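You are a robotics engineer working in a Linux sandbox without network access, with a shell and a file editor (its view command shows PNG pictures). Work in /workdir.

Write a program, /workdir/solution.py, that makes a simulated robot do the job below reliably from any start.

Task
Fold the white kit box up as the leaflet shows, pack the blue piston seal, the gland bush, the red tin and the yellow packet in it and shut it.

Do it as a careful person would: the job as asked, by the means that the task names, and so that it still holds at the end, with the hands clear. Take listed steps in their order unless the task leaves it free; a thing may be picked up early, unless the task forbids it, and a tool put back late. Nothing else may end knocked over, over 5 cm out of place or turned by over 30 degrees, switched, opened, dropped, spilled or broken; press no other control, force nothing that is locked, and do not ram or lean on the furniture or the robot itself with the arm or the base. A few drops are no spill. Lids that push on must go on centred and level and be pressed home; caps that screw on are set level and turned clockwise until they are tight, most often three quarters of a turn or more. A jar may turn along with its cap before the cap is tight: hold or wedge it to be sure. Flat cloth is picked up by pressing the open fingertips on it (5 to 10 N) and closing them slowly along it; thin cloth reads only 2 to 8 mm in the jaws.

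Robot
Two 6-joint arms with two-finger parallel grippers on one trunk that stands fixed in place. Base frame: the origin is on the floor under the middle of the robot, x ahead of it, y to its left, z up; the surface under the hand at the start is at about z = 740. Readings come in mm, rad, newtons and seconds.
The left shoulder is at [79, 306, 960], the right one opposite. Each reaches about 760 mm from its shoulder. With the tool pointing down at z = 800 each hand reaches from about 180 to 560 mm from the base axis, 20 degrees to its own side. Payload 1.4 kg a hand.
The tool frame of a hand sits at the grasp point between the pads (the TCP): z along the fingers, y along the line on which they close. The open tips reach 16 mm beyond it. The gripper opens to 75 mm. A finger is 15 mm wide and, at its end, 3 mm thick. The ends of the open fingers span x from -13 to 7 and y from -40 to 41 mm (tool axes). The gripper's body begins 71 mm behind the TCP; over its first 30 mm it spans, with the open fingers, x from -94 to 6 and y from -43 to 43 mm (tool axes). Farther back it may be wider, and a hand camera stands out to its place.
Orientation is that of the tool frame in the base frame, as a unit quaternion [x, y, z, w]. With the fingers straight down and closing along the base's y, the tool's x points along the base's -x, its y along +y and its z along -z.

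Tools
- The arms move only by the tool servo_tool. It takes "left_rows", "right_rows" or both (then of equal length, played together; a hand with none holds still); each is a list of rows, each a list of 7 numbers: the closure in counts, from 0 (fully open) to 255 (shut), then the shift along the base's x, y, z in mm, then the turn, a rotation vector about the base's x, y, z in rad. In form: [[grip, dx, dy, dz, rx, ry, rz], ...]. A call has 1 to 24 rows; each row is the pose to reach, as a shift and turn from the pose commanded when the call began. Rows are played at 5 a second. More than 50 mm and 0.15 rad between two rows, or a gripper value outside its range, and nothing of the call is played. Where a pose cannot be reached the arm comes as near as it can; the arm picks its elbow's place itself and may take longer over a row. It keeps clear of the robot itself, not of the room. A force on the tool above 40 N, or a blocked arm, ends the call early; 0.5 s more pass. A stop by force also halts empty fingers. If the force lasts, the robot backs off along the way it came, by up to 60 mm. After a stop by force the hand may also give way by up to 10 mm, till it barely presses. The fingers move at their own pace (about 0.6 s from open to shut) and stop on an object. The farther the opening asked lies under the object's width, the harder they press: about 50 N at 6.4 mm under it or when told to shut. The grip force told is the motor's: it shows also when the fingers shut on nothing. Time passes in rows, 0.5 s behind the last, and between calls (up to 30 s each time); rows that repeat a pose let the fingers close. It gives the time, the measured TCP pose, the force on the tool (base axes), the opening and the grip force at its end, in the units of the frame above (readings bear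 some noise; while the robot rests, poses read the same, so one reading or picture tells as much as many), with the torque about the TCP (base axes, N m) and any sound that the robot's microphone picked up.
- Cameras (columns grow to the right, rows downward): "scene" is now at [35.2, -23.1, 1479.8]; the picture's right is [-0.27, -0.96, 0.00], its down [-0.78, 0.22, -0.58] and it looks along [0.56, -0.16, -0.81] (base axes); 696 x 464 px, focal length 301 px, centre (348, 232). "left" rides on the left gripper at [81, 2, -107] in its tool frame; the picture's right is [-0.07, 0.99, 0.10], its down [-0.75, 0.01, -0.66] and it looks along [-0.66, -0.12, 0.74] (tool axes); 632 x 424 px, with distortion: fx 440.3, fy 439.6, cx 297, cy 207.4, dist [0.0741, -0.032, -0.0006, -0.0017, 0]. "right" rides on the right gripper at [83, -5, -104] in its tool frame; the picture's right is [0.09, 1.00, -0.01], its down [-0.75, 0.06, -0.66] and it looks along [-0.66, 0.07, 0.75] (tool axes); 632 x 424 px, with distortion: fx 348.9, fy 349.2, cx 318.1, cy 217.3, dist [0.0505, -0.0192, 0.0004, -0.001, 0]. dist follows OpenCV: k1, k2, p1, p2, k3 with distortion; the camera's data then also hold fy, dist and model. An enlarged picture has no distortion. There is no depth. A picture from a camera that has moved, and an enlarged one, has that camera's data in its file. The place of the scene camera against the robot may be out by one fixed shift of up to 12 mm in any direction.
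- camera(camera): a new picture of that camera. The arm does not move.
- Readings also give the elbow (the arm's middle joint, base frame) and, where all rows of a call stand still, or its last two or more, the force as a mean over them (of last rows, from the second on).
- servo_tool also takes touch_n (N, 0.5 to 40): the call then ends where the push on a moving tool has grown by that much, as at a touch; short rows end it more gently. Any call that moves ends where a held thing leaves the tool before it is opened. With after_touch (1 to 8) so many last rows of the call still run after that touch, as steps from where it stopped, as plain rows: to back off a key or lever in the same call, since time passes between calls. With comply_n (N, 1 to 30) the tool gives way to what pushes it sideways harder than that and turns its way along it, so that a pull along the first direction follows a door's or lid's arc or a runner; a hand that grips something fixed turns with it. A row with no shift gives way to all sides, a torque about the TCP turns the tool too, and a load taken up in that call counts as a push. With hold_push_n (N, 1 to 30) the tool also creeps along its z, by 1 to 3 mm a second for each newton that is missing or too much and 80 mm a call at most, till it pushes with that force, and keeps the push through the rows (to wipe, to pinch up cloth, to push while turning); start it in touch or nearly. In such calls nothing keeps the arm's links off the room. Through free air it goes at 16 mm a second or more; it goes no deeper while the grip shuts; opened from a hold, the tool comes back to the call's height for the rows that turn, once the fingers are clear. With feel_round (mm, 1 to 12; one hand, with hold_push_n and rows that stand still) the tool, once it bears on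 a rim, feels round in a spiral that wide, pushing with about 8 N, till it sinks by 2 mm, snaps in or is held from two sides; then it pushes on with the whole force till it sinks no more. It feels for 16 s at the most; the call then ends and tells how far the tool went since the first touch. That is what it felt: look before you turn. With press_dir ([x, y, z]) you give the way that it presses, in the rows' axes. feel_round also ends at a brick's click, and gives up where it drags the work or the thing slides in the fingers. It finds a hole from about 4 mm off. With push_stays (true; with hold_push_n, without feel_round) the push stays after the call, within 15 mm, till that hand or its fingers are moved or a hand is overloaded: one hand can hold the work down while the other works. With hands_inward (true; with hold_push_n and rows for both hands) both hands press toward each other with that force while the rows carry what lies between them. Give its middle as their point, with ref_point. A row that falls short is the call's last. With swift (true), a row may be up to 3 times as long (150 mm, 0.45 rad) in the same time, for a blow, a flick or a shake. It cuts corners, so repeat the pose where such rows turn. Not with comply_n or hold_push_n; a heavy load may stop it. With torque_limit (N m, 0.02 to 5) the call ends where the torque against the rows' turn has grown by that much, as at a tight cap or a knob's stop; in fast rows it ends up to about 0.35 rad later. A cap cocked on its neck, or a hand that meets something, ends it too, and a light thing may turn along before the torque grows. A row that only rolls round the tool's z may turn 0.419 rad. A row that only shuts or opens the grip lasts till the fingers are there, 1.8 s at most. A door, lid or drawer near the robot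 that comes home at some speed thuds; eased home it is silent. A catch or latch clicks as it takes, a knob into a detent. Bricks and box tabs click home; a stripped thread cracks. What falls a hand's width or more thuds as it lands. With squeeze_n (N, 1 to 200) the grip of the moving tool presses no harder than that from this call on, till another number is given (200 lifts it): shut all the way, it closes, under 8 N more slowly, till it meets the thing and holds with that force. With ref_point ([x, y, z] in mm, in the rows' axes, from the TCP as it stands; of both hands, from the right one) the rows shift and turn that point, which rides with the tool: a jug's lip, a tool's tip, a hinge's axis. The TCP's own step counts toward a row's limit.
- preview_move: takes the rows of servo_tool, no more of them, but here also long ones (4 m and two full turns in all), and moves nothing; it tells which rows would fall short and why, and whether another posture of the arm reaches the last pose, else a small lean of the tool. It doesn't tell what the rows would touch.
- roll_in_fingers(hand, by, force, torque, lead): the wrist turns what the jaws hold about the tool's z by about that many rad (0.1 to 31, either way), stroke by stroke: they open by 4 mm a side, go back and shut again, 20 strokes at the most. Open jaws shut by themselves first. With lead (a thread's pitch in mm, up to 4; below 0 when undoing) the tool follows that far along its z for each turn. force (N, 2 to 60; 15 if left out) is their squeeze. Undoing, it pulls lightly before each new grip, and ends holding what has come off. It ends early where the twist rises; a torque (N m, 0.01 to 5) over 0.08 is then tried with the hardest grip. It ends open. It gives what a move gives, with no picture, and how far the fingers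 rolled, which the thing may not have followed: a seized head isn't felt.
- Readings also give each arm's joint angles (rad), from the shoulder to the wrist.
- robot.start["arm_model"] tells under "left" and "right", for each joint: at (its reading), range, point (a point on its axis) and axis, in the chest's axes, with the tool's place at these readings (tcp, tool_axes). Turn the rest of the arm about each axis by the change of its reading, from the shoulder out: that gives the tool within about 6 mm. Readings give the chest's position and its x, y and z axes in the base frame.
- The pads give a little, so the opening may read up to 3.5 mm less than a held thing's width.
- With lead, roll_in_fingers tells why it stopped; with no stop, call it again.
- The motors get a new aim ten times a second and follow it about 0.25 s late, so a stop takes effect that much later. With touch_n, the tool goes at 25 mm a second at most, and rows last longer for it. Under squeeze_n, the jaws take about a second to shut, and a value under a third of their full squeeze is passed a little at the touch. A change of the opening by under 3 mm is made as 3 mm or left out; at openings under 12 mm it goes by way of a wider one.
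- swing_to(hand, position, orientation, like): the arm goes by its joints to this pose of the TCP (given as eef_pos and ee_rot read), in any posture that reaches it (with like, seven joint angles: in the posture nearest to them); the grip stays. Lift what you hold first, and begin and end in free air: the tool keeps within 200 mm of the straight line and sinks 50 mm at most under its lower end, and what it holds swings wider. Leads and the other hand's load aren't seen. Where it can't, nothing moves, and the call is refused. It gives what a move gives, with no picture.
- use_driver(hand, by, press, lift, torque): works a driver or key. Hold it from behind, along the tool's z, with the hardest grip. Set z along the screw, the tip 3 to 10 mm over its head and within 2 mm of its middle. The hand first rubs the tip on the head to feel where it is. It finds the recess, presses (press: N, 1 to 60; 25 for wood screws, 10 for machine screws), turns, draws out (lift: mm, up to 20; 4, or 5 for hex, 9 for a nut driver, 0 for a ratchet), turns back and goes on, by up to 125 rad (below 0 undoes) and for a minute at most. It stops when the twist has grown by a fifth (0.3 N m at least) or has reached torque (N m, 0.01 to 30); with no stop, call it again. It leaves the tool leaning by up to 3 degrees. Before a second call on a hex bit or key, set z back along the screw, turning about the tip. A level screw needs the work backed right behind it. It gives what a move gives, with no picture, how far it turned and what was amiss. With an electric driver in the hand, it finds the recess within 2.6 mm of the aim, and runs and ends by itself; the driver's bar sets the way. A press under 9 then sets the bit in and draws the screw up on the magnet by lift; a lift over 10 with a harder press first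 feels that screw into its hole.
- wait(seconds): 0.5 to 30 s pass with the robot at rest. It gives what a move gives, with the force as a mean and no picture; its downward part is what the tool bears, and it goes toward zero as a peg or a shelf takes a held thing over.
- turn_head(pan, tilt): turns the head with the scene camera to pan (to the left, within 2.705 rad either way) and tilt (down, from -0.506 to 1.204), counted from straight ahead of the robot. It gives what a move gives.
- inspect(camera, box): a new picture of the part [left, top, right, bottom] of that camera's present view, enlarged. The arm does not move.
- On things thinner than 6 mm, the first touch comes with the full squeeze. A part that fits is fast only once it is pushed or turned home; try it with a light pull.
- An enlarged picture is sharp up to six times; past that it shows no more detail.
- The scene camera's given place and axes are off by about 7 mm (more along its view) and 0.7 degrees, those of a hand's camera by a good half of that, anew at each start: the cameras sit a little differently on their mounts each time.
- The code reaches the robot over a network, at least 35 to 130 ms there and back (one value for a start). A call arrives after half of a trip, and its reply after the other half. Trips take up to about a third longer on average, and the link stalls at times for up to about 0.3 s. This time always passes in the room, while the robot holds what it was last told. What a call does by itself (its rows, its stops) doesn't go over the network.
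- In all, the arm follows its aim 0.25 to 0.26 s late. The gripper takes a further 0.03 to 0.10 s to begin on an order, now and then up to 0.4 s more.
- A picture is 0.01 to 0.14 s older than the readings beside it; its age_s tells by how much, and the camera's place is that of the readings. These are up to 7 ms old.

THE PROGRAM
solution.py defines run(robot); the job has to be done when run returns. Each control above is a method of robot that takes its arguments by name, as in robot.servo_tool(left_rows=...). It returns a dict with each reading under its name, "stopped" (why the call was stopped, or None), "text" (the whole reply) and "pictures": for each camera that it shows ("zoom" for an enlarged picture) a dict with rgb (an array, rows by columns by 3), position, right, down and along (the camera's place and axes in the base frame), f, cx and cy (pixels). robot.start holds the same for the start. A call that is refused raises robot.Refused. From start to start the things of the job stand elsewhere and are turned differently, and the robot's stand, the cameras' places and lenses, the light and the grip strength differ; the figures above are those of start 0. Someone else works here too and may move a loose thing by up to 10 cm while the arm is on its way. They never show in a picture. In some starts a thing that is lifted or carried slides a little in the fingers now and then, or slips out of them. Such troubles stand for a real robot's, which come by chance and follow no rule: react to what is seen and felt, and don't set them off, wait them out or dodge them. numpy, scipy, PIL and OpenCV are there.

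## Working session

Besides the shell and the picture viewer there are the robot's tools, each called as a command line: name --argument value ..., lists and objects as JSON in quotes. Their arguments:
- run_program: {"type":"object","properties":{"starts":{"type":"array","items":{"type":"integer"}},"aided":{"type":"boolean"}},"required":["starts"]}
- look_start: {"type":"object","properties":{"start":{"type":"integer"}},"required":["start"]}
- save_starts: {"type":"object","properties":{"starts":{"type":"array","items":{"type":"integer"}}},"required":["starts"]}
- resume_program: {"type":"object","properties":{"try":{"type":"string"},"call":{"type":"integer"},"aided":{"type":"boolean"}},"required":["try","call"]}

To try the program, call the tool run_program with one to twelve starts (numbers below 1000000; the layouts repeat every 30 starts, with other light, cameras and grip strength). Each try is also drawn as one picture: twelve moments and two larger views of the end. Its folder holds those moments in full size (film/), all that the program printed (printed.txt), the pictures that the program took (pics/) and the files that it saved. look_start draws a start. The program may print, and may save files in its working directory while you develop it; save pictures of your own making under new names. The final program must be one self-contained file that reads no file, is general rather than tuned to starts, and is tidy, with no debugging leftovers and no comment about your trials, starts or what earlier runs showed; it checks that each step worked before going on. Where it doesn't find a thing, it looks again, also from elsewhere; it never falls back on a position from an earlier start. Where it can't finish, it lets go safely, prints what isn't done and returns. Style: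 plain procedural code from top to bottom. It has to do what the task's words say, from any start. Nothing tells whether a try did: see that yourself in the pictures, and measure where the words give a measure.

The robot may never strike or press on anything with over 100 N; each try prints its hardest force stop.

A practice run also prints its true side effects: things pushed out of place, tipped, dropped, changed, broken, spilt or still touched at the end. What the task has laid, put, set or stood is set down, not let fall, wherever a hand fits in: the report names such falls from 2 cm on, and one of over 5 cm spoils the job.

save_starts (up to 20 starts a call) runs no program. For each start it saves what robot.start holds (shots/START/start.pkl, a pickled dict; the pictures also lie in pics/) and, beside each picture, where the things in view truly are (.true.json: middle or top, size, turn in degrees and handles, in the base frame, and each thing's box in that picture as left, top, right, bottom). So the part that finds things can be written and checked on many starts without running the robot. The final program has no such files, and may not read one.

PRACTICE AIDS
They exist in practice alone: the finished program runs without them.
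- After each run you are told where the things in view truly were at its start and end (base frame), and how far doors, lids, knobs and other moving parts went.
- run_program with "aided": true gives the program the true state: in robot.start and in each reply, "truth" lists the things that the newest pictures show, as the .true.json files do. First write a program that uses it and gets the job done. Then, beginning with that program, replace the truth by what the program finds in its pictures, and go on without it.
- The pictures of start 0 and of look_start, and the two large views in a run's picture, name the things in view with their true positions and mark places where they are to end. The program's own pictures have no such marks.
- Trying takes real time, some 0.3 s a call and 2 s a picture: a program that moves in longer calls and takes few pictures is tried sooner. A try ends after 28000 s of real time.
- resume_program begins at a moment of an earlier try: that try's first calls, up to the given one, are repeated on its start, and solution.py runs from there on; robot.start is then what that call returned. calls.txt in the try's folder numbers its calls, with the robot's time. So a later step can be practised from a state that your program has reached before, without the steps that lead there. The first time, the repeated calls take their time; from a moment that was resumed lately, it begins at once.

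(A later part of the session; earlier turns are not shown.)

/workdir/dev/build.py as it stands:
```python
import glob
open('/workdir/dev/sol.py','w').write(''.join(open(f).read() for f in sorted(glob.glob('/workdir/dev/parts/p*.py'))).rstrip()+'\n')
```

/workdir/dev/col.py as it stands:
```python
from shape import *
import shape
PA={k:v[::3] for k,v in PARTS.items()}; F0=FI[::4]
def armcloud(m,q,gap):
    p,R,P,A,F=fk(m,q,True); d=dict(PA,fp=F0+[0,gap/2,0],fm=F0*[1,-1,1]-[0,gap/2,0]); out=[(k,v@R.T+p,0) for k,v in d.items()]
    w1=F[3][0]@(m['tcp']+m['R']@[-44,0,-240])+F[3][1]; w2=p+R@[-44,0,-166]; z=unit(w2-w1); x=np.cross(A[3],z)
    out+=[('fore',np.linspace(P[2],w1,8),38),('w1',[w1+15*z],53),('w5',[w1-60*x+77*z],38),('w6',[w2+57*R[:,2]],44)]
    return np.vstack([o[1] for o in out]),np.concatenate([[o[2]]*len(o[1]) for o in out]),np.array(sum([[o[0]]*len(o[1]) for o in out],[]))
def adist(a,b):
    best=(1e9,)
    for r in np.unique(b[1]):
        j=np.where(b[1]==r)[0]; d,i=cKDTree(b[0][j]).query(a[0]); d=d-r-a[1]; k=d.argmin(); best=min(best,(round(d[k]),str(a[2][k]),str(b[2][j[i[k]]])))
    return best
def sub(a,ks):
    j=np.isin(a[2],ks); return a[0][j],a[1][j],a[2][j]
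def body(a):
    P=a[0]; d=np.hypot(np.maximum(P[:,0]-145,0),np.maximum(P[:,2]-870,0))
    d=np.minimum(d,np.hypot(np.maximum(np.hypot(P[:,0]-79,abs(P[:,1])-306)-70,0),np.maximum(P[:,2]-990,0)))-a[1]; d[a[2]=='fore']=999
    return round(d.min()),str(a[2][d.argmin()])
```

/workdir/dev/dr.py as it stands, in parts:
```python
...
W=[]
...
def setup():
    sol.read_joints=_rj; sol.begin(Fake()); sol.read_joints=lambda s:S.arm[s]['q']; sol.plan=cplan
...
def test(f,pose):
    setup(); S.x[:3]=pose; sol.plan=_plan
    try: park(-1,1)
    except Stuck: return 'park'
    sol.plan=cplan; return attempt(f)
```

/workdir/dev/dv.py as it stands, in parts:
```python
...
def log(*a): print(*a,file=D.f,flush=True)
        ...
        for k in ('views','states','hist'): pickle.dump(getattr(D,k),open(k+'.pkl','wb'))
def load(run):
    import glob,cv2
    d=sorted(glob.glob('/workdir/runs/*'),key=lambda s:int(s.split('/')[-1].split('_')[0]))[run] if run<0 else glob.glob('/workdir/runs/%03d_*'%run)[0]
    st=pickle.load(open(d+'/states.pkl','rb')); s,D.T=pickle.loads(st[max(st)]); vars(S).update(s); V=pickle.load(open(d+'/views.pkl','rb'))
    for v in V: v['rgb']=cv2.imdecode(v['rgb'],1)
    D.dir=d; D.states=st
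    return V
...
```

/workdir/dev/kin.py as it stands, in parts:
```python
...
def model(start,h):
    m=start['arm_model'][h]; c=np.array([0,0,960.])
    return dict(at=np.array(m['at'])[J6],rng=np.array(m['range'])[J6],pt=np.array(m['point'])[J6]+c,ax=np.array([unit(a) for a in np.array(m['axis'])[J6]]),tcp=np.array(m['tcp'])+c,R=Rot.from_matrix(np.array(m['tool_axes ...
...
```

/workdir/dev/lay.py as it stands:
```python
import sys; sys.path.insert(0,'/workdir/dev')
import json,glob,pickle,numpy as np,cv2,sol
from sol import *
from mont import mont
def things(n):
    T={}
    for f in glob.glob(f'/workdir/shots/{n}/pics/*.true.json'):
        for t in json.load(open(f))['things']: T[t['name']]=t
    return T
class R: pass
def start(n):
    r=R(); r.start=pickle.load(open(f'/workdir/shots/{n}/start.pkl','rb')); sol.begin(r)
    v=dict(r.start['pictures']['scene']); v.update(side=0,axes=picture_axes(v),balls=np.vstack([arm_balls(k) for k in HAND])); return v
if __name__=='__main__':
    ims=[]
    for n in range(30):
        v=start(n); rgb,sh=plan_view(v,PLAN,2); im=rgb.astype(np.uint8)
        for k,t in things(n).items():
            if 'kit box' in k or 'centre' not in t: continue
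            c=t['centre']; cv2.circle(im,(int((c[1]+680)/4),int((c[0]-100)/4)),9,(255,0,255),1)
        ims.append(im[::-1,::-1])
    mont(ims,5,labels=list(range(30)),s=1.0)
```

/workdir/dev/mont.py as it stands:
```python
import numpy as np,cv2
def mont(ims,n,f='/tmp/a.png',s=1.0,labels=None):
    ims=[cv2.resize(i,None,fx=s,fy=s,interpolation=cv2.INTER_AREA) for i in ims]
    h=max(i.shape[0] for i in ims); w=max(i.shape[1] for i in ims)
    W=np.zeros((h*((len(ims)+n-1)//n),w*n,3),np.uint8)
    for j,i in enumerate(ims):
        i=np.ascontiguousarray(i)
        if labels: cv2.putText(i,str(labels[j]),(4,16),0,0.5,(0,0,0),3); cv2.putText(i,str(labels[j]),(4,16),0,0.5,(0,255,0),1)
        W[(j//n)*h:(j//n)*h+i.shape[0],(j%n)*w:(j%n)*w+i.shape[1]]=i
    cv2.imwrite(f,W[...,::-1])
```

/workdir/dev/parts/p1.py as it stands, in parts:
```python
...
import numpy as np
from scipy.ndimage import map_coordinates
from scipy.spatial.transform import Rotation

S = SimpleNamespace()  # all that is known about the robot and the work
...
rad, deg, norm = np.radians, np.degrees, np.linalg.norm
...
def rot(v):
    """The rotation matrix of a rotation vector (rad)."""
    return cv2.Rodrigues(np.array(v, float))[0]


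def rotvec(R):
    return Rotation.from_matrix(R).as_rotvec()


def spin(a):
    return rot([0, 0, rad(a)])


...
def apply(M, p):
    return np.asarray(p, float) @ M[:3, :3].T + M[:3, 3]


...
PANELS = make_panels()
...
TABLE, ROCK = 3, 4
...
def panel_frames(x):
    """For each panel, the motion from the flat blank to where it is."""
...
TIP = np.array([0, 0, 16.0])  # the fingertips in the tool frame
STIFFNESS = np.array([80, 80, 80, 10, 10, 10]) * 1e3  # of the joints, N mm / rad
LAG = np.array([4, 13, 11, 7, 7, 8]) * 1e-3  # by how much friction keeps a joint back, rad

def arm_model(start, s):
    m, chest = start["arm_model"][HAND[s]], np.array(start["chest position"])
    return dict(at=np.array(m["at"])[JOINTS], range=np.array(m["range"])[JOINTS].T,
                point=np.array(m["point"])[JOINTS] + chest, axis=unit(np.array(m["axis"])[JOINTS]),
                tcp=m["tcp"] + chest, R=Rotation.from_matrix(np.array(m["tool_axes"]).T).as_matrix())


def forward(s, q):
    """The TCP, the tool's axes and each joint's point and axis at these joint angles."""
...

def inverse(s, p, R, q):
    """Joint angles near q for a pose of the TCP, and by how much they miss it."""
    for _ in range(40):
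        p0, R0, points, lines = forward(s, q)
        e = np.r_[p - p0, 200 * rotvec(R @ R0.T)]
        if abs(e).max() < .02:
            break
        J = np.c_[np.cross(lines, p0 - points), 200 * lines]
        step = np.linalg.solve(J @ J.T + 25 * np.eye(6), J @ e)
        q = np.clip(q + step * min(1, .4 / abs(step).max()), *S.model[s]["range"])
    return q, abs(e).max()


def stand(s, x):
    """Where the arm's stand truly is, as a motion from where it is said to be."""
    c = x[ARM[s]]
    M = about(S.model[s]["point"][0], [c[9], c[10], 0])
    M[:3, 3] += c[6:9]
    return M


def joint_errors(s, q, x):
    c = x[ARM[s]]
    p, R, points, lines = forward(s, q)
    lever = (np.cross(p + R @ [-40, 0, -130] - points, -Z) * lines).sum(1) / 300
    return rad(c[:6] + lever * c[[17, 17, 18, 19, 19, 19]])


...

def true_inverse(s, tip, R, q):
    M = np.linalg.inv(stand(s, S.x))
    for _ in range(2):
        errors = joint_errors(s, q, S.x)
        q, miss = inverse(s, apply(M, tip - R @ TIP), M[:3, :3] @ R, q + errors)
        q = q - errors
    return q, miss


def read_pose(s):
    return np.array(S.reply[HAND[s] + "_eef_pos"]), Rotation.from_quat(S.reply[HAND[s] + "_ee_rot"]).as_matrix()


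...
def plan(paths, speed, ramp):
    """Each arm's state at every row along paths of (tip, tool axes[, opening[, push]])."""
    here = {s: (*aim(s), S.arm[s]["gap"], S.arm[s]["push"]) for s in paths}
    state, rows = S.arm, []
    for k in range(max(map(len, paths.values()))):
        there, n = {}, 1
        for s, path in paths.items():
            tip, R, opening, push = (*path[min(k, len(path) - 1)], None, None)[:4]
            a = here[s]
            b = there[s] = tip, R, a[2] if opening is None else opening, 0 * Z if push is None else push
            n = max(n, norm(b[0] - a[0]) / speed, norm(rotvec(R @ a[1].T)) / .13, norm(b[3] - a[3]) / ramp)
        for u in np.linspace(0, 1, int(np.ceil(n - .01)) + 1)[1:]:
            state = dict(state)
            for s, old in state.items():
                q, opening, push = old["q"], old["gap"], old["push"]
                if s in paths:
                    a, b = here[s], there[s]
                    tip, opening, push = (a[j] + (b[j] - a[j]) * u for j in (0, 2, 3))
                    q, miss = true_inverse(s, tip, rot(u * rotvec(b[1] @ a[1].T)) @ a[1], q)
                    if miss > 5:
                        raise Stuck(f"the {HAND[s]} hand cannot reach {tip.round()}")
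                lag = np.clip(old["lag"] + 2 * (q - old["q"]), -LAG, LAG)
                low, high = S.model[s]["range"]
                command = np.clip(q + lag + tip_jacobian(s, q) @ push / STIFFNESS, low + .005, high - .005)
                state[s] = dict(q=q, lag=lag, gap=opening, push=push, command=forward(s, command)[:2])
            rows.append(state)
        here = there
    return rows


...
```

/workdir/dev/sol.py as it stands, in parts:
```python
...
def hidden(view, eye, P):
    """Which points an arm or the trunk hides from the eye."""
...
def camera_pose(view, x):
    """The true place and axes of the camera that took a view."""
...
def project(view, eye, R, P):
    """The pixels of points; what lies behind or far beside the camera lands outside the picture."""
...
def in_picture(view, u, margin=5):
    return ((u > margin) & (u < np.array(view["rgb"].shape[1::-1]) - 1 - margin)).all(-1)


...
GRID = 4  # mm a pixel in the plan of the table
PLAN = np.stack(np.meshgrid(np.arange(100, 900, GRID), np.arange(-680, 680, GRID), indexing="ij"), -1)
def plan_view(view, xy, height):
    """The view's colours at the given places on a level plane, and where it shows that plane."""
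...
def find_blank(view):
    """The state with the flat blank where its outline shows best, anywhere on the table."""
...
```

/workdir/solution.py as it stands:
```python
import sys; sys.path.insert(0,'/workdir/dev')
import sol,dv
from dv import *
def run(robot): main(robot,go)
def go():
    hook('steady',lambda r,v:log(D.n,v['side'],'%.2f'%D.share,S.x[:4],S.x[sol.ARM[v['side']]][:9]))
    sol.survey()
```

```bash
cd /workdir && python3 - <<'E'
p='/workdir/dev/parts/p1.py'; s=open(p).read()
old=s[s.index('def inverse(s, p, R, q):'):s.index('def stand(s, x):')]
new='''def inverse(s, p, R, q, limits=(-9, 9)):
    """Joint angles near q that bring the fingertips exactly, and the tool's axes nearly, to a pose of the TCP."""
    for k in range(60):
        p0, R0, points, lines = forward(s, q)
        weight = 200 if k < 8 else 25
        e = np.r_[p - p0 + (R - R0) @ TIP, weight * rotvec(R @ R0.T)]
        J = np.c_[np.cross(lines, p0 + R0 @ TIP - points), weight * lines]
        for _ in range(2):
            step = np.linalg.solve(J @ J.T + 25 * np.eye(6), J @ e)
            J[(q <= limits[0]) & (step < 0) | (q >= limits[1]) & (step > 0)] = 0
        if abs(e).max() < .02 or k > 8 and abs(step).max() < 1e-4:
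            break
        q = np.clip(q + step * min(1, .3 / (abs(step).max() + 1e-9)), *limits)
    return q, norm(e[:3]), deg(norm(e[3:]) / weight)


'''
s=s.replace(old,new)
old=s[s.index('def true_inverse'):s.index('def read_pose')]
new='''def true_inverse(s, tip, R, q):
    """The joint readings for a true pose, and by how many degrees the tool has to lean away from it."""
    M, limits = np.linalg.inv(stand(s, S.x)), S.model[s]["range"] + MARGINS
    for _ in range(2):
        errors = joint_errors(s, q, S.x)
        q, miss, lean = inverse(s, apply(M, tip - R @ TIP), M[:3, :3] @ R, q + errors, limits + errors)
        q = q - errors
    return q, lean if miss < 4 else 180


'''
s=s.replace(old,new)
s=s.replace('''                    q, miss = true_inverse(s, tip, rot(u * rotvec(b[1] @ a[1].T)) @ a[1], q)
                    if miss > 5:''','''                    q, lean = true_inverse(s, tip, rot(u * rotvec(b[1] @ a[1].T)) @ a[1], q)
                    if lean > 30:''')
s=s.replace('''LAG = np''','''MARGINS = rad([[3, 3, 22, 3, 3, 3], [-3, -3, -3, -3, -3, -3]])  # kept from the joints' limits
LAG = np''')
open(p,'w').write(s)
E
python3 dev/build.py
cat > /tmp/t.py <<'E'
import sys,os; sys.path.insert(0,'/workdir/dev')
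os.environ['OMP_NUM_THREADS']='1'; os.environ['OPENBLAS_NUM_THREADS']='1'
from dr import *
setup()
for e in (2,10,15,20,25,30,40): 
    p,R,P,L=forward(1,rad([0,60,e,0,90,0])); print(e,round(norm(P[3]-P[1])),end='; ')
print(); print(forward(1,rad([0,0,90,0,90,0])))
_ti=sol.true_inverse
def ti(s,tip,R,q):
    q,l=_ti(s,tip,R,q)
    if l>2:
        lim=S.model[s]['range']+MARGINS
        W.append(([x.name for x in traceback.extract_stack() if x.filename.endswith('sol.py') and x.name not in('go','move','plan')][-1],'lean',(-round(l),s,''.join('%d%s'%(j,'lo' if q[j]<lim[0][j]+1e-3 else 'hi') for j in range(6) if not lim[0][j]+1e-3<q[j]<lim[1][j]-1e-3)),0))
    return q,l
sol.true_inverse=ti
for f,x in [(tray,410),(front,435),(lid,345),(wings,345),(shut,345)]:
    for y,w in [(0,-90),(-50,-90),(-50,-105),(-100,-90),(-100,-110)]: print(f.__name__,y,w,test(f,(x,y,w)),flush=True)
E
time python3 /tmp/t.py
```

```text
2 513; 10 516; 15 516; 20 515; 25 514; 30 511; 40 503; 
(array([ 565.1, -300. , 1240.1]), array([[ 0.,  0.,  1.],
       [-0.,  1., -0.],
       [-1., -0.,  0.]]), array([[  59.9, -300. ,  919.2],
       [  79.9, -300. ,  960.1],
       [  79.9, -300. , 1224.1],
       [ 324.9, -299.9, 1284.1],
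       [ 398.8, -300. , 1323.6],
       [ 434.2, -300. , 1284.1]]), array([[ 0.,  0.,  1.],
       [ 0.,  1.,  0.],
       [ 0.,  1.,  0.],
       [ 0.,  1., -0.],
       [ 0., -0., -1.],
       [ 1., -0.,  0.]]))
tray 0 -90 
tray -50 -90 
tray -50 -105 fold_ear lean -6,-1,5lo,0
tray -100 -90 fold_ear lean -10,1,5lo,0
tray -100 -110 fold_ear body 23,body,6 ; fold_ear lean -6,-1,5lo,0
front 0 -90 
front -50 -90 
front -50 -105 
front -100 -90 
front -100 -110 
lid 0 -90 
lid -50 -90 
lid -50 -105 twist_wings lean -8,-1,2lo3hi,0 ; hold body 22,cam,16 ; twist_flap lean -6,-1,2lo,0 ; twist_flap body 22,cam,0
lid -100 -90 raise_lid lean -4,1,3hi,0 ; twist_wings lean -9,-1,2lo,0
lid -100 -110  body 15,cam,0 ; tip_box body 15,cam,0 ; raise_lid body 15,cam,0 ; twist_wings lean -11,-1,2lo,0 ; hold body 7,cam,16 ; twist_flap lean -13,-1,2lo,0 ; twist_flap body 7,cam,0
wings 0 -90 
wings -50 -90 
wings -50 -105 fold_wing body 19,cam,6 ; let_lid_up body 19,cam,0 ; park body 19,cam,0 ; set_tray_down body 19,cam,0
wings -100 -90 
wings -100 -110 lay_lid body 15,cam,0 ; fold_wing lean -6,-1,2lo,0 ; crank lean -7,-1,2lo,0 ; park body 7,cam,0 ; lay_lid lean -9,-1,2lo,0 ; fold_wing body 7,cam,6 ; let_lid_up lean -9,-1,2lo,0 ; let_lid_up body 7,cam,0 ; set_tray_down body 7,cam,0
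shut 0 -90 
shut -50 -90 
shut -50 -105 shut_lid body 19,w1,0 ; shut_lid lean -4,-1,2lo,0
shut -100 -90 
shut -100 -110 shut_lid body -1,w1,0 ; shut_lid lean -13,-1,2lo,0
real	0m23.044s
user	0m22.945s
sys	0m0.060s
```

```bash
cd /workdir && python3 - <<'E'
p='/workdir/dev/dv.py'; s=open(p).read()
s=s.replace('''def load(run):
    import glob,cv2
    d=sorted(glob.glob('/workdir/runs/*'),key=lambda s:int(s.split('/')[-1].split('_')[0]))[run] if run<0 else glob.glob('/workdir/runs/%03d_*'%run)[0]
''','''def load(run,start='*'):
    import glob,cv2
    d=glob.glob('/workdir/runs/%03d_start%s'%(run,start))[0]
''')
open(p,'w').write(s)
E
cat > /tmp/t.py <<'E'
import sys; sys.path.insert(0,'/workdir/dev')
from lay import *
import dv
ims=[]
N=['blue piston seal','gland bush','red tin','yellow packet']
rows=[]
for k in N:
    r=[]
    for n in range(40):
        v=start(n); T=things(n); S.x[3]=T['white kit box']['foot_top_z'][0]
        xy=np.stack(np.meshgrid(*[np.arange(50,-50,-1.25)]*2,indexing='ij'),-1)+T[k]['centre'][:2]
        r.append(plan_view(v,xy,9)[0].astype(np.uint8))
    rows+=[np.hstack(r[:20]),np.hstack(r[20:])]
top=np.vstack(rows)
for n in (6,21,29):
    V=dv.load(61,n); v=V[0]; im=v['rgb'].copy(); eye,R=camera_pose(v,S.x)
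    ims.append(cv2.resize(im,(533,355)))
b=np.hstack(ims); b=np.pad(b,((0,0),(0,1),(0,0)))
cv2.imwrite('/tmp/a.png',np.vstack([top,b])[...,::-1])
print({tuple(things(n)['white kit box']['size']) for n in range(40)},{(k,things(n)[k]['tilt']) for n in range(40) for k in N})
E
python3 /tmp/t.py
```

```text
{(173.0, 148.0, 3.0)} {('blue piston seal', 0), ('red tin', 0), ('gland bush', 0), ('yellow packet', 0)}
```

View /tmp/a.png

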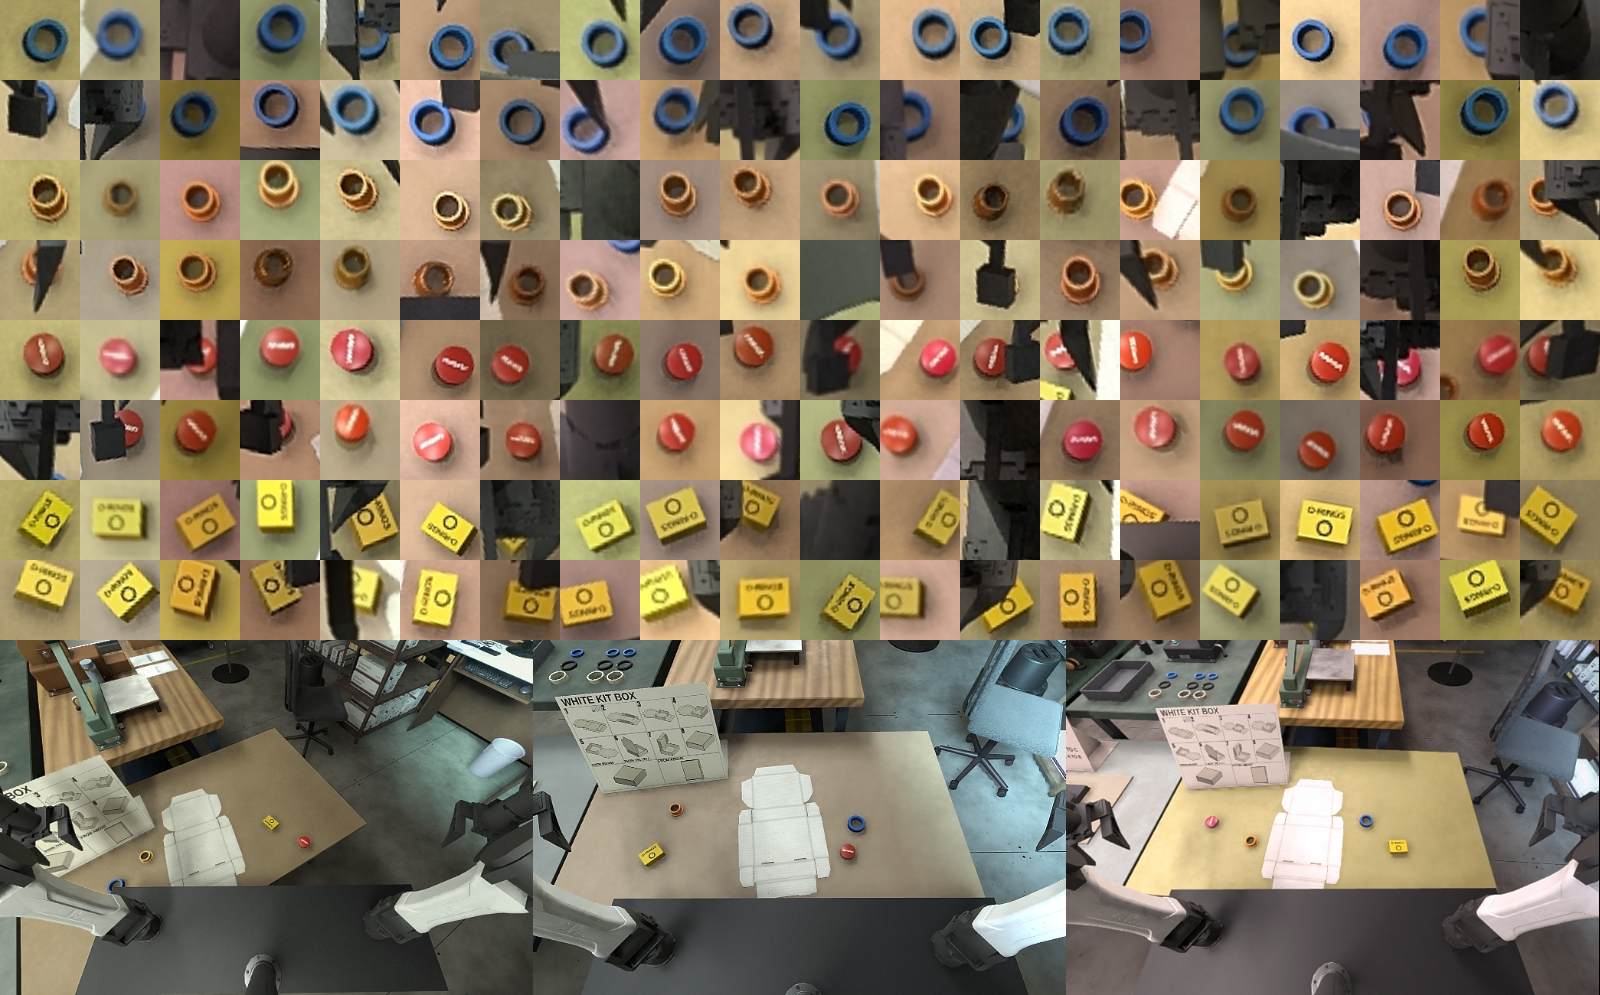

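```bash
cd /workdir && cat > dev/parts/p4.py <<'E'


# ---------------------------------------------------------------- seeing the table and the parts

PARTS = ["yellow packet", "blue piston seal", "red tin", "gland bush"]


def disc(radius):
    return cv2.getStructuringElement(cv2.MORPH_ELLIPSE, (2 * int(radius) + 1,) * 2)


def morph(mask, operation, radius):
    return cv2.morphologyEx(mask.astype(np.uint8), operation, disc(radius)) > 0


def cells(xy):
    """The indices of places in the plan."""
    k = np.clip(np.round((np.asarray(xy)[..., :2] - PLAN[0, 0]) / GRID), 0, np.array(PLAN.shape[:2]) - 1).astype(int)
    return k[..., 0], k[..., 1]


def covered(outlines):
    mask = np.zeros(PLAN.shape[:2], np.uint8)
    for outline in outlines:
        cv2.fillPoly(mask, [np.stack(cells(outline)[::-1], -1).astype(np.int32)], 1)
    return mask > 0


def outlines(x):
    return [apply(F, np.pad(panel[3], ((0, 0), (0, 1)))) for F, panel in zip(panel_frames(x), PANELS.values())]


def depth(mask):
    """How far each cell of the plan lies inside the mask; below zero outside it."""
    return GRID * (distance_transform_edt(mask) - distance_transform_edt(~mask))


def map_table(view):
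    """Find the bare table top: the smooth patch of one colour round the blank."""
    rgb, shows = plan_view(view, PLAN, 0)
    light = np.log(cv2.GaussianBlur(rgb, (0, 0), 1) + 25)
    blank = covered(outlines(S.x))
    beside = shows & (abs(depth(blank) + 40) < 20)
    change = light - np.median(light[beside], 0)
    slope = np.hypot(*np.gradient(light, axis=(0, 1))).max(2)
    bare = morph((slope < .008 + 2 * np.median(slope[beside])) & (abs(change).max(2) < .7), cv2.MORPH_OPEN, 4)
    labels = cv2.connectedComponents(bare.astype(np.uint8))[1]
    top = blank.copy()
    for k in np.unique(labels[bare & beside]):
        tint = np.median(change[(labels == k) & beside], 0)
        top |= (labels == k) & (np.ptp(tint) < .12) & (abs(tint).max() < .35)
    hull = covered([cv2.convexHull(PLAN[top].astype(np.float32))[:, 0]])
    S.top = depth(binary_fill_holes(morph(top, cv2.MORPH_CLOSE, 14)) | hull & ~shows) + 8


def see_parts(view, middle=(440, 0), half=(330, 600)):
    """The loose parts that a view shows near a place: name: (x, y, heading of the long side, width)."""
    step = 1 if view["side"] else 2
    xy = np.stack(np.meshgrid(*[np.arange(m - h, m + h, step) for m, h in zip(middle, half)], indexing="ij"), -1)
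    rgb, shows = plan_view(view, xy, 9)
    r, g, b = np.moveaxis(np.log(cv2.GaussianBlur(rgb, (0, 0), 1.2) + 12), 2, 0)
    bare = shows & (S.top[cells(xy)] > 15) & (depth(covered(outlines(S.x)))[cells(xy)] < -20)
    if bare.sum() < 300:
        return {}
    square = np.ones((76 // step,) * 2)
    warm = np.max([k * (w - np.maximum(cv2.morphologyEx(w, cv2.MORPH_OPEN, square), np.median(w[bare])))
                   for k, w in [(1.5, r - g), (1, r - b)]], 0)
    found = {}
    for colour in (warm, b - r - .05):
        mask = morph(binary_fill_holes(morph(colour > .25, cv2.MORPH_CLOSE, 3 / step)), cv2.MORPH_OPEN, 6 / step)
        for contour in cv2.findContours(mask.astype(np.uint8), cv2.RETR_EXTERNAL, cv2.CHAIN_APPROX_NONE)[0]:
            inside = cv2.drawContours(np.zeros(mask.shape, np.uint8), [contour], 0, 1, -1) > 0
            points = xy[contour[:, 0, 1], contour[:, 0, 0]].astype(np.float32)
            centre, size, turn = cv2.minAreaRect(points)
            if not (32 < min(size) and max(size) < 100 and S.top[cells(centre)] > -25):
                continue
            R, G, B = np.median(rgb[inside & (colour > .25)], 0)
            hue = deg(np.arctan2(1.73 * (G - B), 2 * R - G - B))
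            even = np.percentile(r[inside], 45) - np.percentile(r[inside], 90)
            found[len(found)] = centre, size, hue, even, cv2.contourArea(points), colour[inside].mean(), shows[inside].mean()
    return found
E
sed -i 's/from scipy.ndimage import map_coordinates/from scipy.ndimage import binary_fill_holes, distance_transform_edt, map_coordinates/' dev/parts/p1.py; python3 dev/build.py
cat > /tmp/t.py <<'E'
import sys; sys.path.insert(0,'/workdir/dev')
from lay import *
import dv
ims=[];F=[]
def tab(v):
    im=plan_view(v,PLAN,0)[0].astype(np.uint8); im[abs(S.top-2)<3]=(255,0,255); ims.append(im[::-1,::-1])
def feats(v,T,n,**k):
    got=set()
    for c,size,hue,even,area,m,sh in see_parts(v,**k).values():
        d,nm=min((norm(np.array(T[k]['centre'][:2])-c),k) for k in PARTS)
        F.append((PARTS.index(nm) if d<50 else 4,n,v['side'],min(size),max(size),hue,even,area,area/size[0]/size[1],m,sh,*c)); got.add(F[-1][0])
    if not v['side']:
        for i,k in enumerate(PARTS):
            if i not in got and not hidden(v,v['position'],np.array([T[k]['centre']]))[0]: print('miss',n,k)
for n in range(40):
    v=start(n); T=things(n); S.x[3]=T['white kit box']['foot_top_z'][0]; S.x=find_blank(v); map_table(v)
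    if n in(0,3,8,10,13,14,16,17,20,22,24,27,36,38): tab(v)
    feats(v,T,n)
for n in (6,11,18,19,21,29):
    V=dv.load(61,n); map_table(V[0]); tab(V[0]); T=things(n)
    for v in [V[0]]+V[2:]: feats(v,T,n)
mont(ims,5,s=.9)
F=np.array(F); np.set_printoptions(precision=2,suppress=True,linewidth=200)
for i in range(4):
    for h in (0,1):
        k=F[(F[:,0]==i)&(abs(F[:,2])==h)&(F[:,10]>.99)]; print(PARTS[i],h,len(k),k[:,3:10].min(0),k[:,3:10].max(0))
print(F[F[:,0]==4][:,1:])
E
python3 /tmp/t.py
```

```text
miss 5 gland bush
miss 6 gland bush
miss 8 blue piston seal
miss 8 red tin
miss 9 blue piston seal
miss 11 blue piston seal
miss 11 gland bush
miss 12 blue piston seal
miss 15 yellow packet
miss 26 blue piston seal
miss 27 blue piston seal
miss 27 gland bush
miss 28 gland bush
miss 30 red tin
miss 32 yellow packet
miss 34 yellow packet
miss 36 gland bush
miss 39 blue piston seal
miss 6 gland bush
miss 6 gland bush
miss 6 red tin
miss 11 blue piston seal
miss 11 gland bush
miss 29 blue piston seal
miss 29 blue piston seal
yellow packet 0 27 [  43.95   58.53   38.7    -0.21 2202.      0.81    0.36] [  57.98   76.84   58.48   -0.12 3834.      0.96    0.92]
yellow packet 1 9 [  43.17   57.77   41.29   -0.25 2445.5     0.89    0.42] [  54.41   75.64   58.25   -0.1  3558.5     0.95    0.81]
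blue piston seal 0 16 [  42.     46.   -162.24   -0.49 1544.      0.78    0.05] [  52.     57.98 -135.6    -0.19 2312.      0.82    0.48]
blue piston seal 1 7 [  44.59   51.   -148.86   -1.03 1841.5     0.77    0.36] [  56.18   86.33 -143.13   -0.39 3683.5     0.81    0.85]
red tin 0 26 [  44.     48.     -2.94   -0.25 1734.      0.78    0.45] [  52.33   59.4    14.92   -0.04 2442.      0.82    1.  ]
red tin 1 7 [  45.     45.     -4.     -0.2  1617.      0.78    0.59] [  50.     55.02    8.56   -0.11 2155.      0.8     1.01]
gland bush 0 23 [  35.23   38.     20.56   -0.45 1120.      0.62    0.29] [  48.     58.     35.1    -0.22 2116.      0.83    0.61]
gland bush 1 8 [  39.24   45.25   19.21   -0.7  1607.      0.78    0.49] [  45.25   78.03   36.51   -0.28 2636.5     0.81    0.83]
[]
```

View /tmp/a.png

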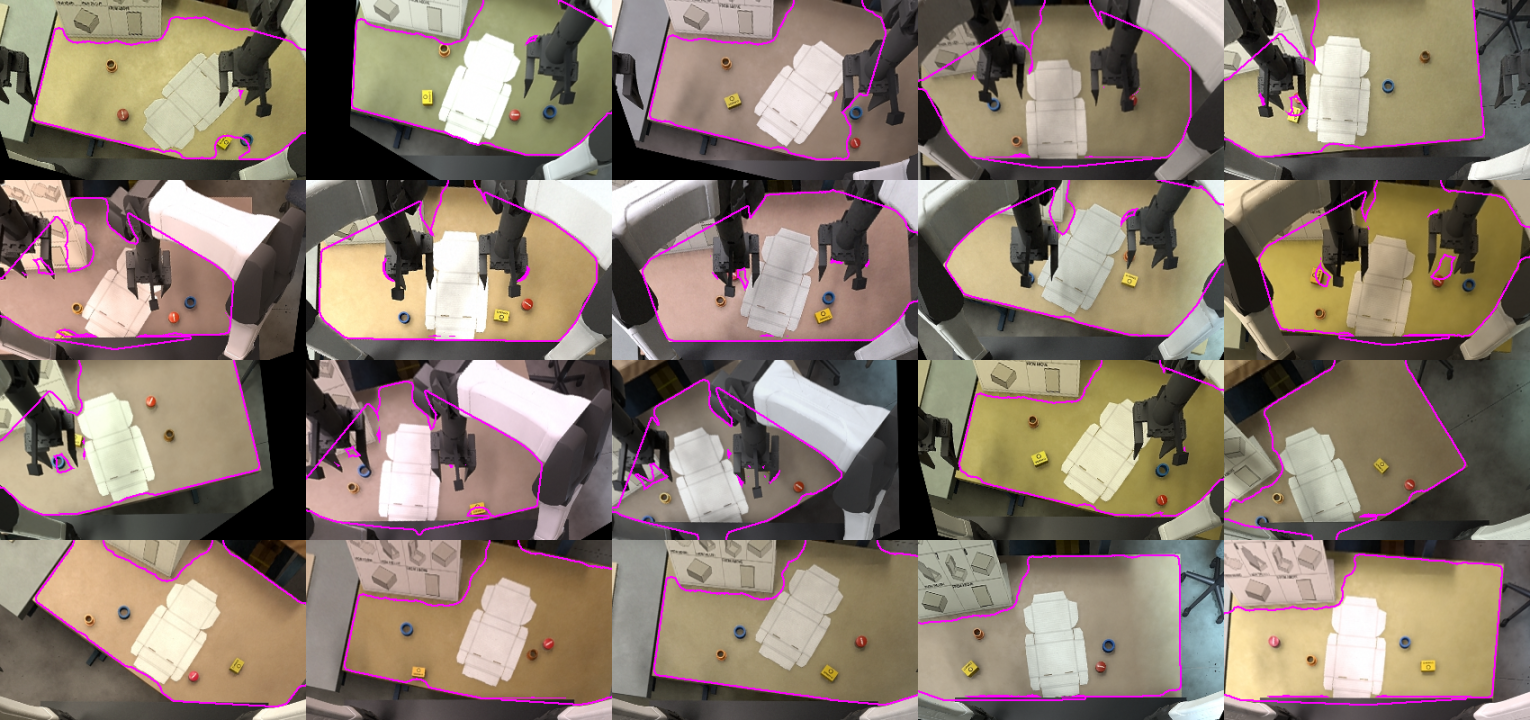

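```bash
cd /workdir && python3 - <<'E'
p='/workdir/dev/parts/p4.py'; s=open(p).read()
s=s.replace('''PARTS = ["yellow packet", "blue piston seal", "red tin", "gland bush"]
''','''# How each part looks: its hue, unevenness, width and how much of its bounding box it fills, and how these vary.
PARTS = {
    "yellow packet": ([48, .16, 43, .91], [7, .06, 5, .04]),
    "blue piston seal": ([-148, .4, 47, .8], [15, .3, 6, .05]),
    "red tin": ([3, .12, 45, .8], [8, .08, 5, .04]),
    "gland bush": ([28, .42, 39, .8], [6, .14, 5, .04]),
}
''')
s=s.replace('''        top |= (labels == k) & (np.ptp(tint) < .12) & (abs(tint).max() < .35)''','''        top |= (labels == k) & (np.ptp(tint) + abs(tint).max() / 3 < (.3 if (labels == k).sum() > 1500 else .08))''')
s=s.replace("cv2.connectedComponents(bare.astype(np.uint8))[1]","label(bare)[0]")
s=s[:s.index('def see_parts')]+'''def see_parts(view, middle=(440, 0), half=(330, 600)):
    """The loose parts that a view shows near a place: name: (x, y, heading of the long side, width)."""
    step = 1.25 if view["side"] else 2
    xy = np.stack(np.meshgrid(*[np.arange(m - h, m + h, step) for m, h in zip(middle, half)], indexing="ij"), -1)
    rgb, shows = plan_view(view, xy, 9)
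    light = np.log(cv2.GaussianBlur(rgb, (0, 0), 1) + 12)
    r, g, b = np.moveaxis(light, 2, 0)
    bare = shows & (S.top[cells(xy)] > 15) & (depth(covered(outlines(S.x)))[cells(xy)] < -20)
    if bare.sum() < 300:
        bare = shows & (r - b >= np.median((r - b)[shows])) if shows.any() else ~shows
    table, square = np.median(light[bare], 0), np.ones((int(76 / step),) * 2)
    ground = (np.ptp(light - table, axis=2) < .25) & (r > table[0] - .7) | (b > table[2] + .1)
    warm = np.max([k * (w - np.maximum(cv2.morphologyEx(w, cv2.MORPH_OPEN, square), table[0] - level))
                   for k, w, level in [(1.5, r - g, table[1]), (1, r - b, table[2])]], 0)
    eye, found = camera_pose(view, S.x)[0], {}
    for colour in (warm, np.minimum(b - r, table[0] - r + .1)):
        seeds = cv2.GaussianBlur(np.clip(colour, 0, .6), (0, 0), 14 / step)
        for seed in np.argwhere((seeds > .06) & (seeds == cv2.dilate(seeds, disc(20 / step)))):
            away = norm(xy - xy[tuple(seed)], axis=2)
            mask = (colour > .42 * np.percentile(colour[away < 26], 80)) & (away < 52)
            labels = label(morph(mask, cv2.MORPH_OPEN, 1))[0]
            mask = np.isin(labels, labels[away < 20]) & (labels > 0)
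            if mask.sum() * step ** 2 < 350 or ground[abs(away - 52) < 6].mean() < .3:
                continue
            hull = cv2.convexHull(xy[mask].astype(np.float32))
            centre, size, turn = cv2.minAreaRect(hull)
            sides = size - abs((centre - eye[:2]) @ spin(turn)[:2, :2]) * 14 / (eye[2] - S.x[TABLE])
            R, G, B = rgb[mask].mean(0)
            looks = [deg(np.arctan2(1.73 * (G - B), 2 * R - G - B)),
                     np.ptp(np.percentile(r[norm(xy - centre, axis=2) < 19], [40, 90])),
                     sides.min(), cv2.contourArea(hull) / np.prod(size)]
            doubt, name = min((norm((np.array(looks) - usual) / spread), k) for k, (usual, spread) in PARTS.items())
            if doubt < found.get(name, [4.5])[0]:
                found[name] = doubt, np.array([*centre, turn + 90 * sides.argmax(), sides.min(), doubt, *looks])
    return {name: place for name, (_, place) in found.items()}
'''
open(p,'w').write(s)
E
sed -i 's/distance_transform_edt, map_coordinates/distance_transform_edt, label, map_coordinates/' dev/parts/p1.py; python3 dev/build.py
cat > /tmp/t.py <<'E'
import sys,time; sys.path.insert(0,'/workdir/dev')
from lay import *
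import dv
ims=[];F=[]
def crop(v,c): return plan_view(v,np.stack(np.meshgrid(*[np.arange(70,-70,-1.)]*2,indexing='ij'),-1)+c[:2],9)[0].astype(np.uint8)
L=[]
def feats(v,T,n,**k):
    got=see_parts(v,**k)
    for nm,p in got.items():
        d=norm(np.array(T[nm]['centre'][:2])-p[:2])
        if d>50: ims.append(crop(v,p)); L.append('F%d %s %.1f'%(n,nm[0],p[4]))
        else: F.append((list(PARTS).index(nm),abs(v['side']),*p[4:],(p[2]-T[nm]['yaw']+90)%180-90))
    for k in PARTS:
        c=np.array([T[k]['centre']]); e,R=camera_pose(v,S.x)
        if k not in got and not hidden(v,e,c)[0] and in_picture(v,project(v,e,R,c),30)[0]: ims.append(crop(v,c[0])); L.append('m%d %s %d'%(n,k[0],v['side']))
for n in range(40):
    v=start(n); T=things(n); S.x[3]=T['white kit box']['foot_top_z'][0]; S.x=find_blank(v); map_table(v)
    t=time.time(); feats(v,T,n)
print(time.time()-t)
for n in (6,11,18,19,21,29):
    V=dv.load(61,n); map_table(V[0]); T=things(n); ims.append(cv2.resize(np.dstack([(S.top>0)[::-1,::-1].astype(np.uint8)*200]*3),(140,82))); L.append('')
    for v in [V[0]]+V[2:]: feats(v,T,n)
mont(ims,10,labels=L)
F=np.array(F); np.set_printoptions(precision=2,suppress=True,linewidth=200)
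for i in range(4):
    for h in (0,1):
        k=F[(F[:,0]==i)&(F[:,1]==h)][:,2:8-(i>0)]; print(i,h,len(k),k.mean(0),k.std(0),k[:,0].max())
E
python3 /tmp/t.py
```

```text
0.17806243896484375
0 0 43 [ 1.39 48.84  0.17 43.9   0.92 -1.03] [ 0.58  5.17  0.04  3.16  0.04 11.72] 3.44431757395788
0 1 15 [ 1.71 48.76  0.17 41.31  0.93 -0.02] [0.64 5.26 0.03 4.47 0.05 1.55] 3.2346472600894423
1 0 38 [   1.29 -145.46    0.26   41.61    0.81] [0.81 5.59 0.09 5.69 0.01] 3.7005717205423054
1 1 16 [   2.05 -145.42    0.74   40.44    0.82] [1.19 2.15 0.29 7.8  0.03] 4.200629546524293
2 0 43 [ 1.89  6.2   0.17 38.76  0.81] [0.81 6.02 0.06 4.38 0.02] 4.229531646447195
2 1 16 [ 2.14  3.61  0.14 35.5   0.81] [0.95 4.5  0.04 4.62 0.02] 4.130840792990693
3 0 46 [ 1.34 29.33  0.45 36.86  0.8 ] [0.6  5.19 0.1  3.29 0.02] 3.376002114758153
3 1 13 [ 2.08 25.69  0.59 36.38  0.79] [1.06 4.06 0.16 6.1  0.01] 3.9444433394284273
```

View /tmp/a.png

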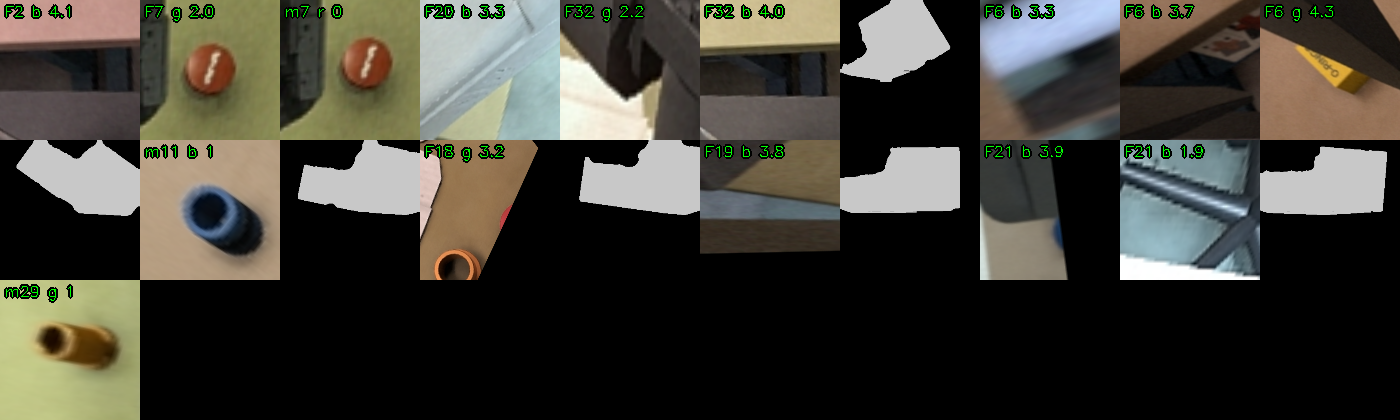

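```bash
cd /workdir && python3 - <<'E'
p='/workdir/dev/parts/p4.py'; s=open(p).read()
a=s.index('# How each part looks'); b=s.index('def disc')
s=s[:a]+'''# How each part looks, and how that varies: its hue, its colour's strength, how much darker it is
# in the middle, its width and how much of its bounding box it fills.
PARTS = {
    "yellow packet": ([48, .7, .15, 49, .92], [6, .3, .07, 5, .04]),
    "blue piston seal": ([-146, .7, .1, 47, .81], [8, .25, .3, 5, .025]),
    "red tin": ([5, 1, .06, 45, .81], [7, .3, .06, 4, .025]),
    "gland bush": ([28, .7, .6, 42, .8], [6, .25, .2, 4, .025]),
}


'''+s[b:]
a=s.index('            looks = [deg')
s=s[:a]+'''            radius = norm(xy - centre, axis=2)
            looks = np.array([deg(np.arctan2(1.73 * (G - B), 2 * R - G - B)), strength,
                              np.percentile(r[radius < 20], 85) - np.percentile(r[radius < 9], 35),
                              min(size), cv2.contourArea(hull) / np.prod(size)])
            places.append(np.array([*centre, turn + 90 * sides.argmax(), *looks]))
            doubts.append([norm((looks - usual) / spread) + max(0, -S.top[cells(centre)] / 40)
                           for usual, spread in PARTS.values()])
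    doubts = np.vstack([*doubts, np.full((4, 4), 4.5)])
    return {list(PARTS)[k]: np.r_[places[i], doubts[i, k]] for i, k in zip(*linear_sum_assignment(doubts)) if i < len(places)}
'''
s=s.replace("eye, found = camera_pose(view, S.x)[0], {}","eye, places, doubts = camera_pose(view, S.x)[0], [], []")
s=s.replace("            mask = (colour > .42 * np.percentile(colour[away < 26], 80)) & (away < 52)","            strength = np.percentile(colour[away < 26], 80)\n            mask = (colour > .42 * strength) & (away < 52)")
s=s.replace("            sides = size","            if any(norm(place[:2] - centre) < 25 for place in places):\n                continue\n            sides = size")
open(p,'w').write(s)
E
sed -i 's/^from scipy.spatial.transform/from scipy.optimize import linear_sum_assignment\nfrom scipy.spatial.transform/' dev/parts/p1.py; python3 dev/build.py
sed -i 's/nm\[0\],p\[4\]/nm[0],p[-1]/; s/\*p\[4:\],/*p[3:],/; s/2:8-(i>0)/2:9-(i>0)/; s/k\[:,0\].max()/k[:,5].max().round(1)/' /tmp/t.py; python3 /tmp/t.py
```

```text
0.1701948642730713
0 0 41 [48.96  0.73  0.22 49.84  0.93  2.18 -1.36] [ 5.25  0.22  0.07  3.85  0.03  0.92 11.85] 4.3
0 1 14 [48.82  0.88  0.19 47.84  0.94  2.51 -0.03] [5.44 0.21 0.09 7.29 0.03 0.72 1.6 ] 4.4
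1 0 37 [-145.54    0.54    0.08   46.74    0.81    1.56] [5.64 0.16 0.08 5.28 0.01 0.66] 3.9
1 1 14 [-145.51    0.9     0.49   45.97    0.82    2.55] [2.25 0.18 0.31 6.88 0.03 0.94] 4.4
2 0 45 [ 6.35  1.04  0.1  42.88  0.81  2.03] [6.11 0.21 0.04 5.16 0.02 0.95] 4.5
2 1 20 [ 3.59  1.15  0.06 42.63  0.82  1.8 ] [4.74 0.21 0.03 5.09 0.02 1.02] 4.4
3 0 45 [29.35  0.54  0.57 41.35  0.8   1.74] [5.24 0.15 0.15 3.32 0.02 0.59] 3.5
3 1 15 [26.13  0.8   0.7  39.49  0.8   2.49] [4.68 0.21 0.32 4.53 0.03 1.  ] 4.4
```

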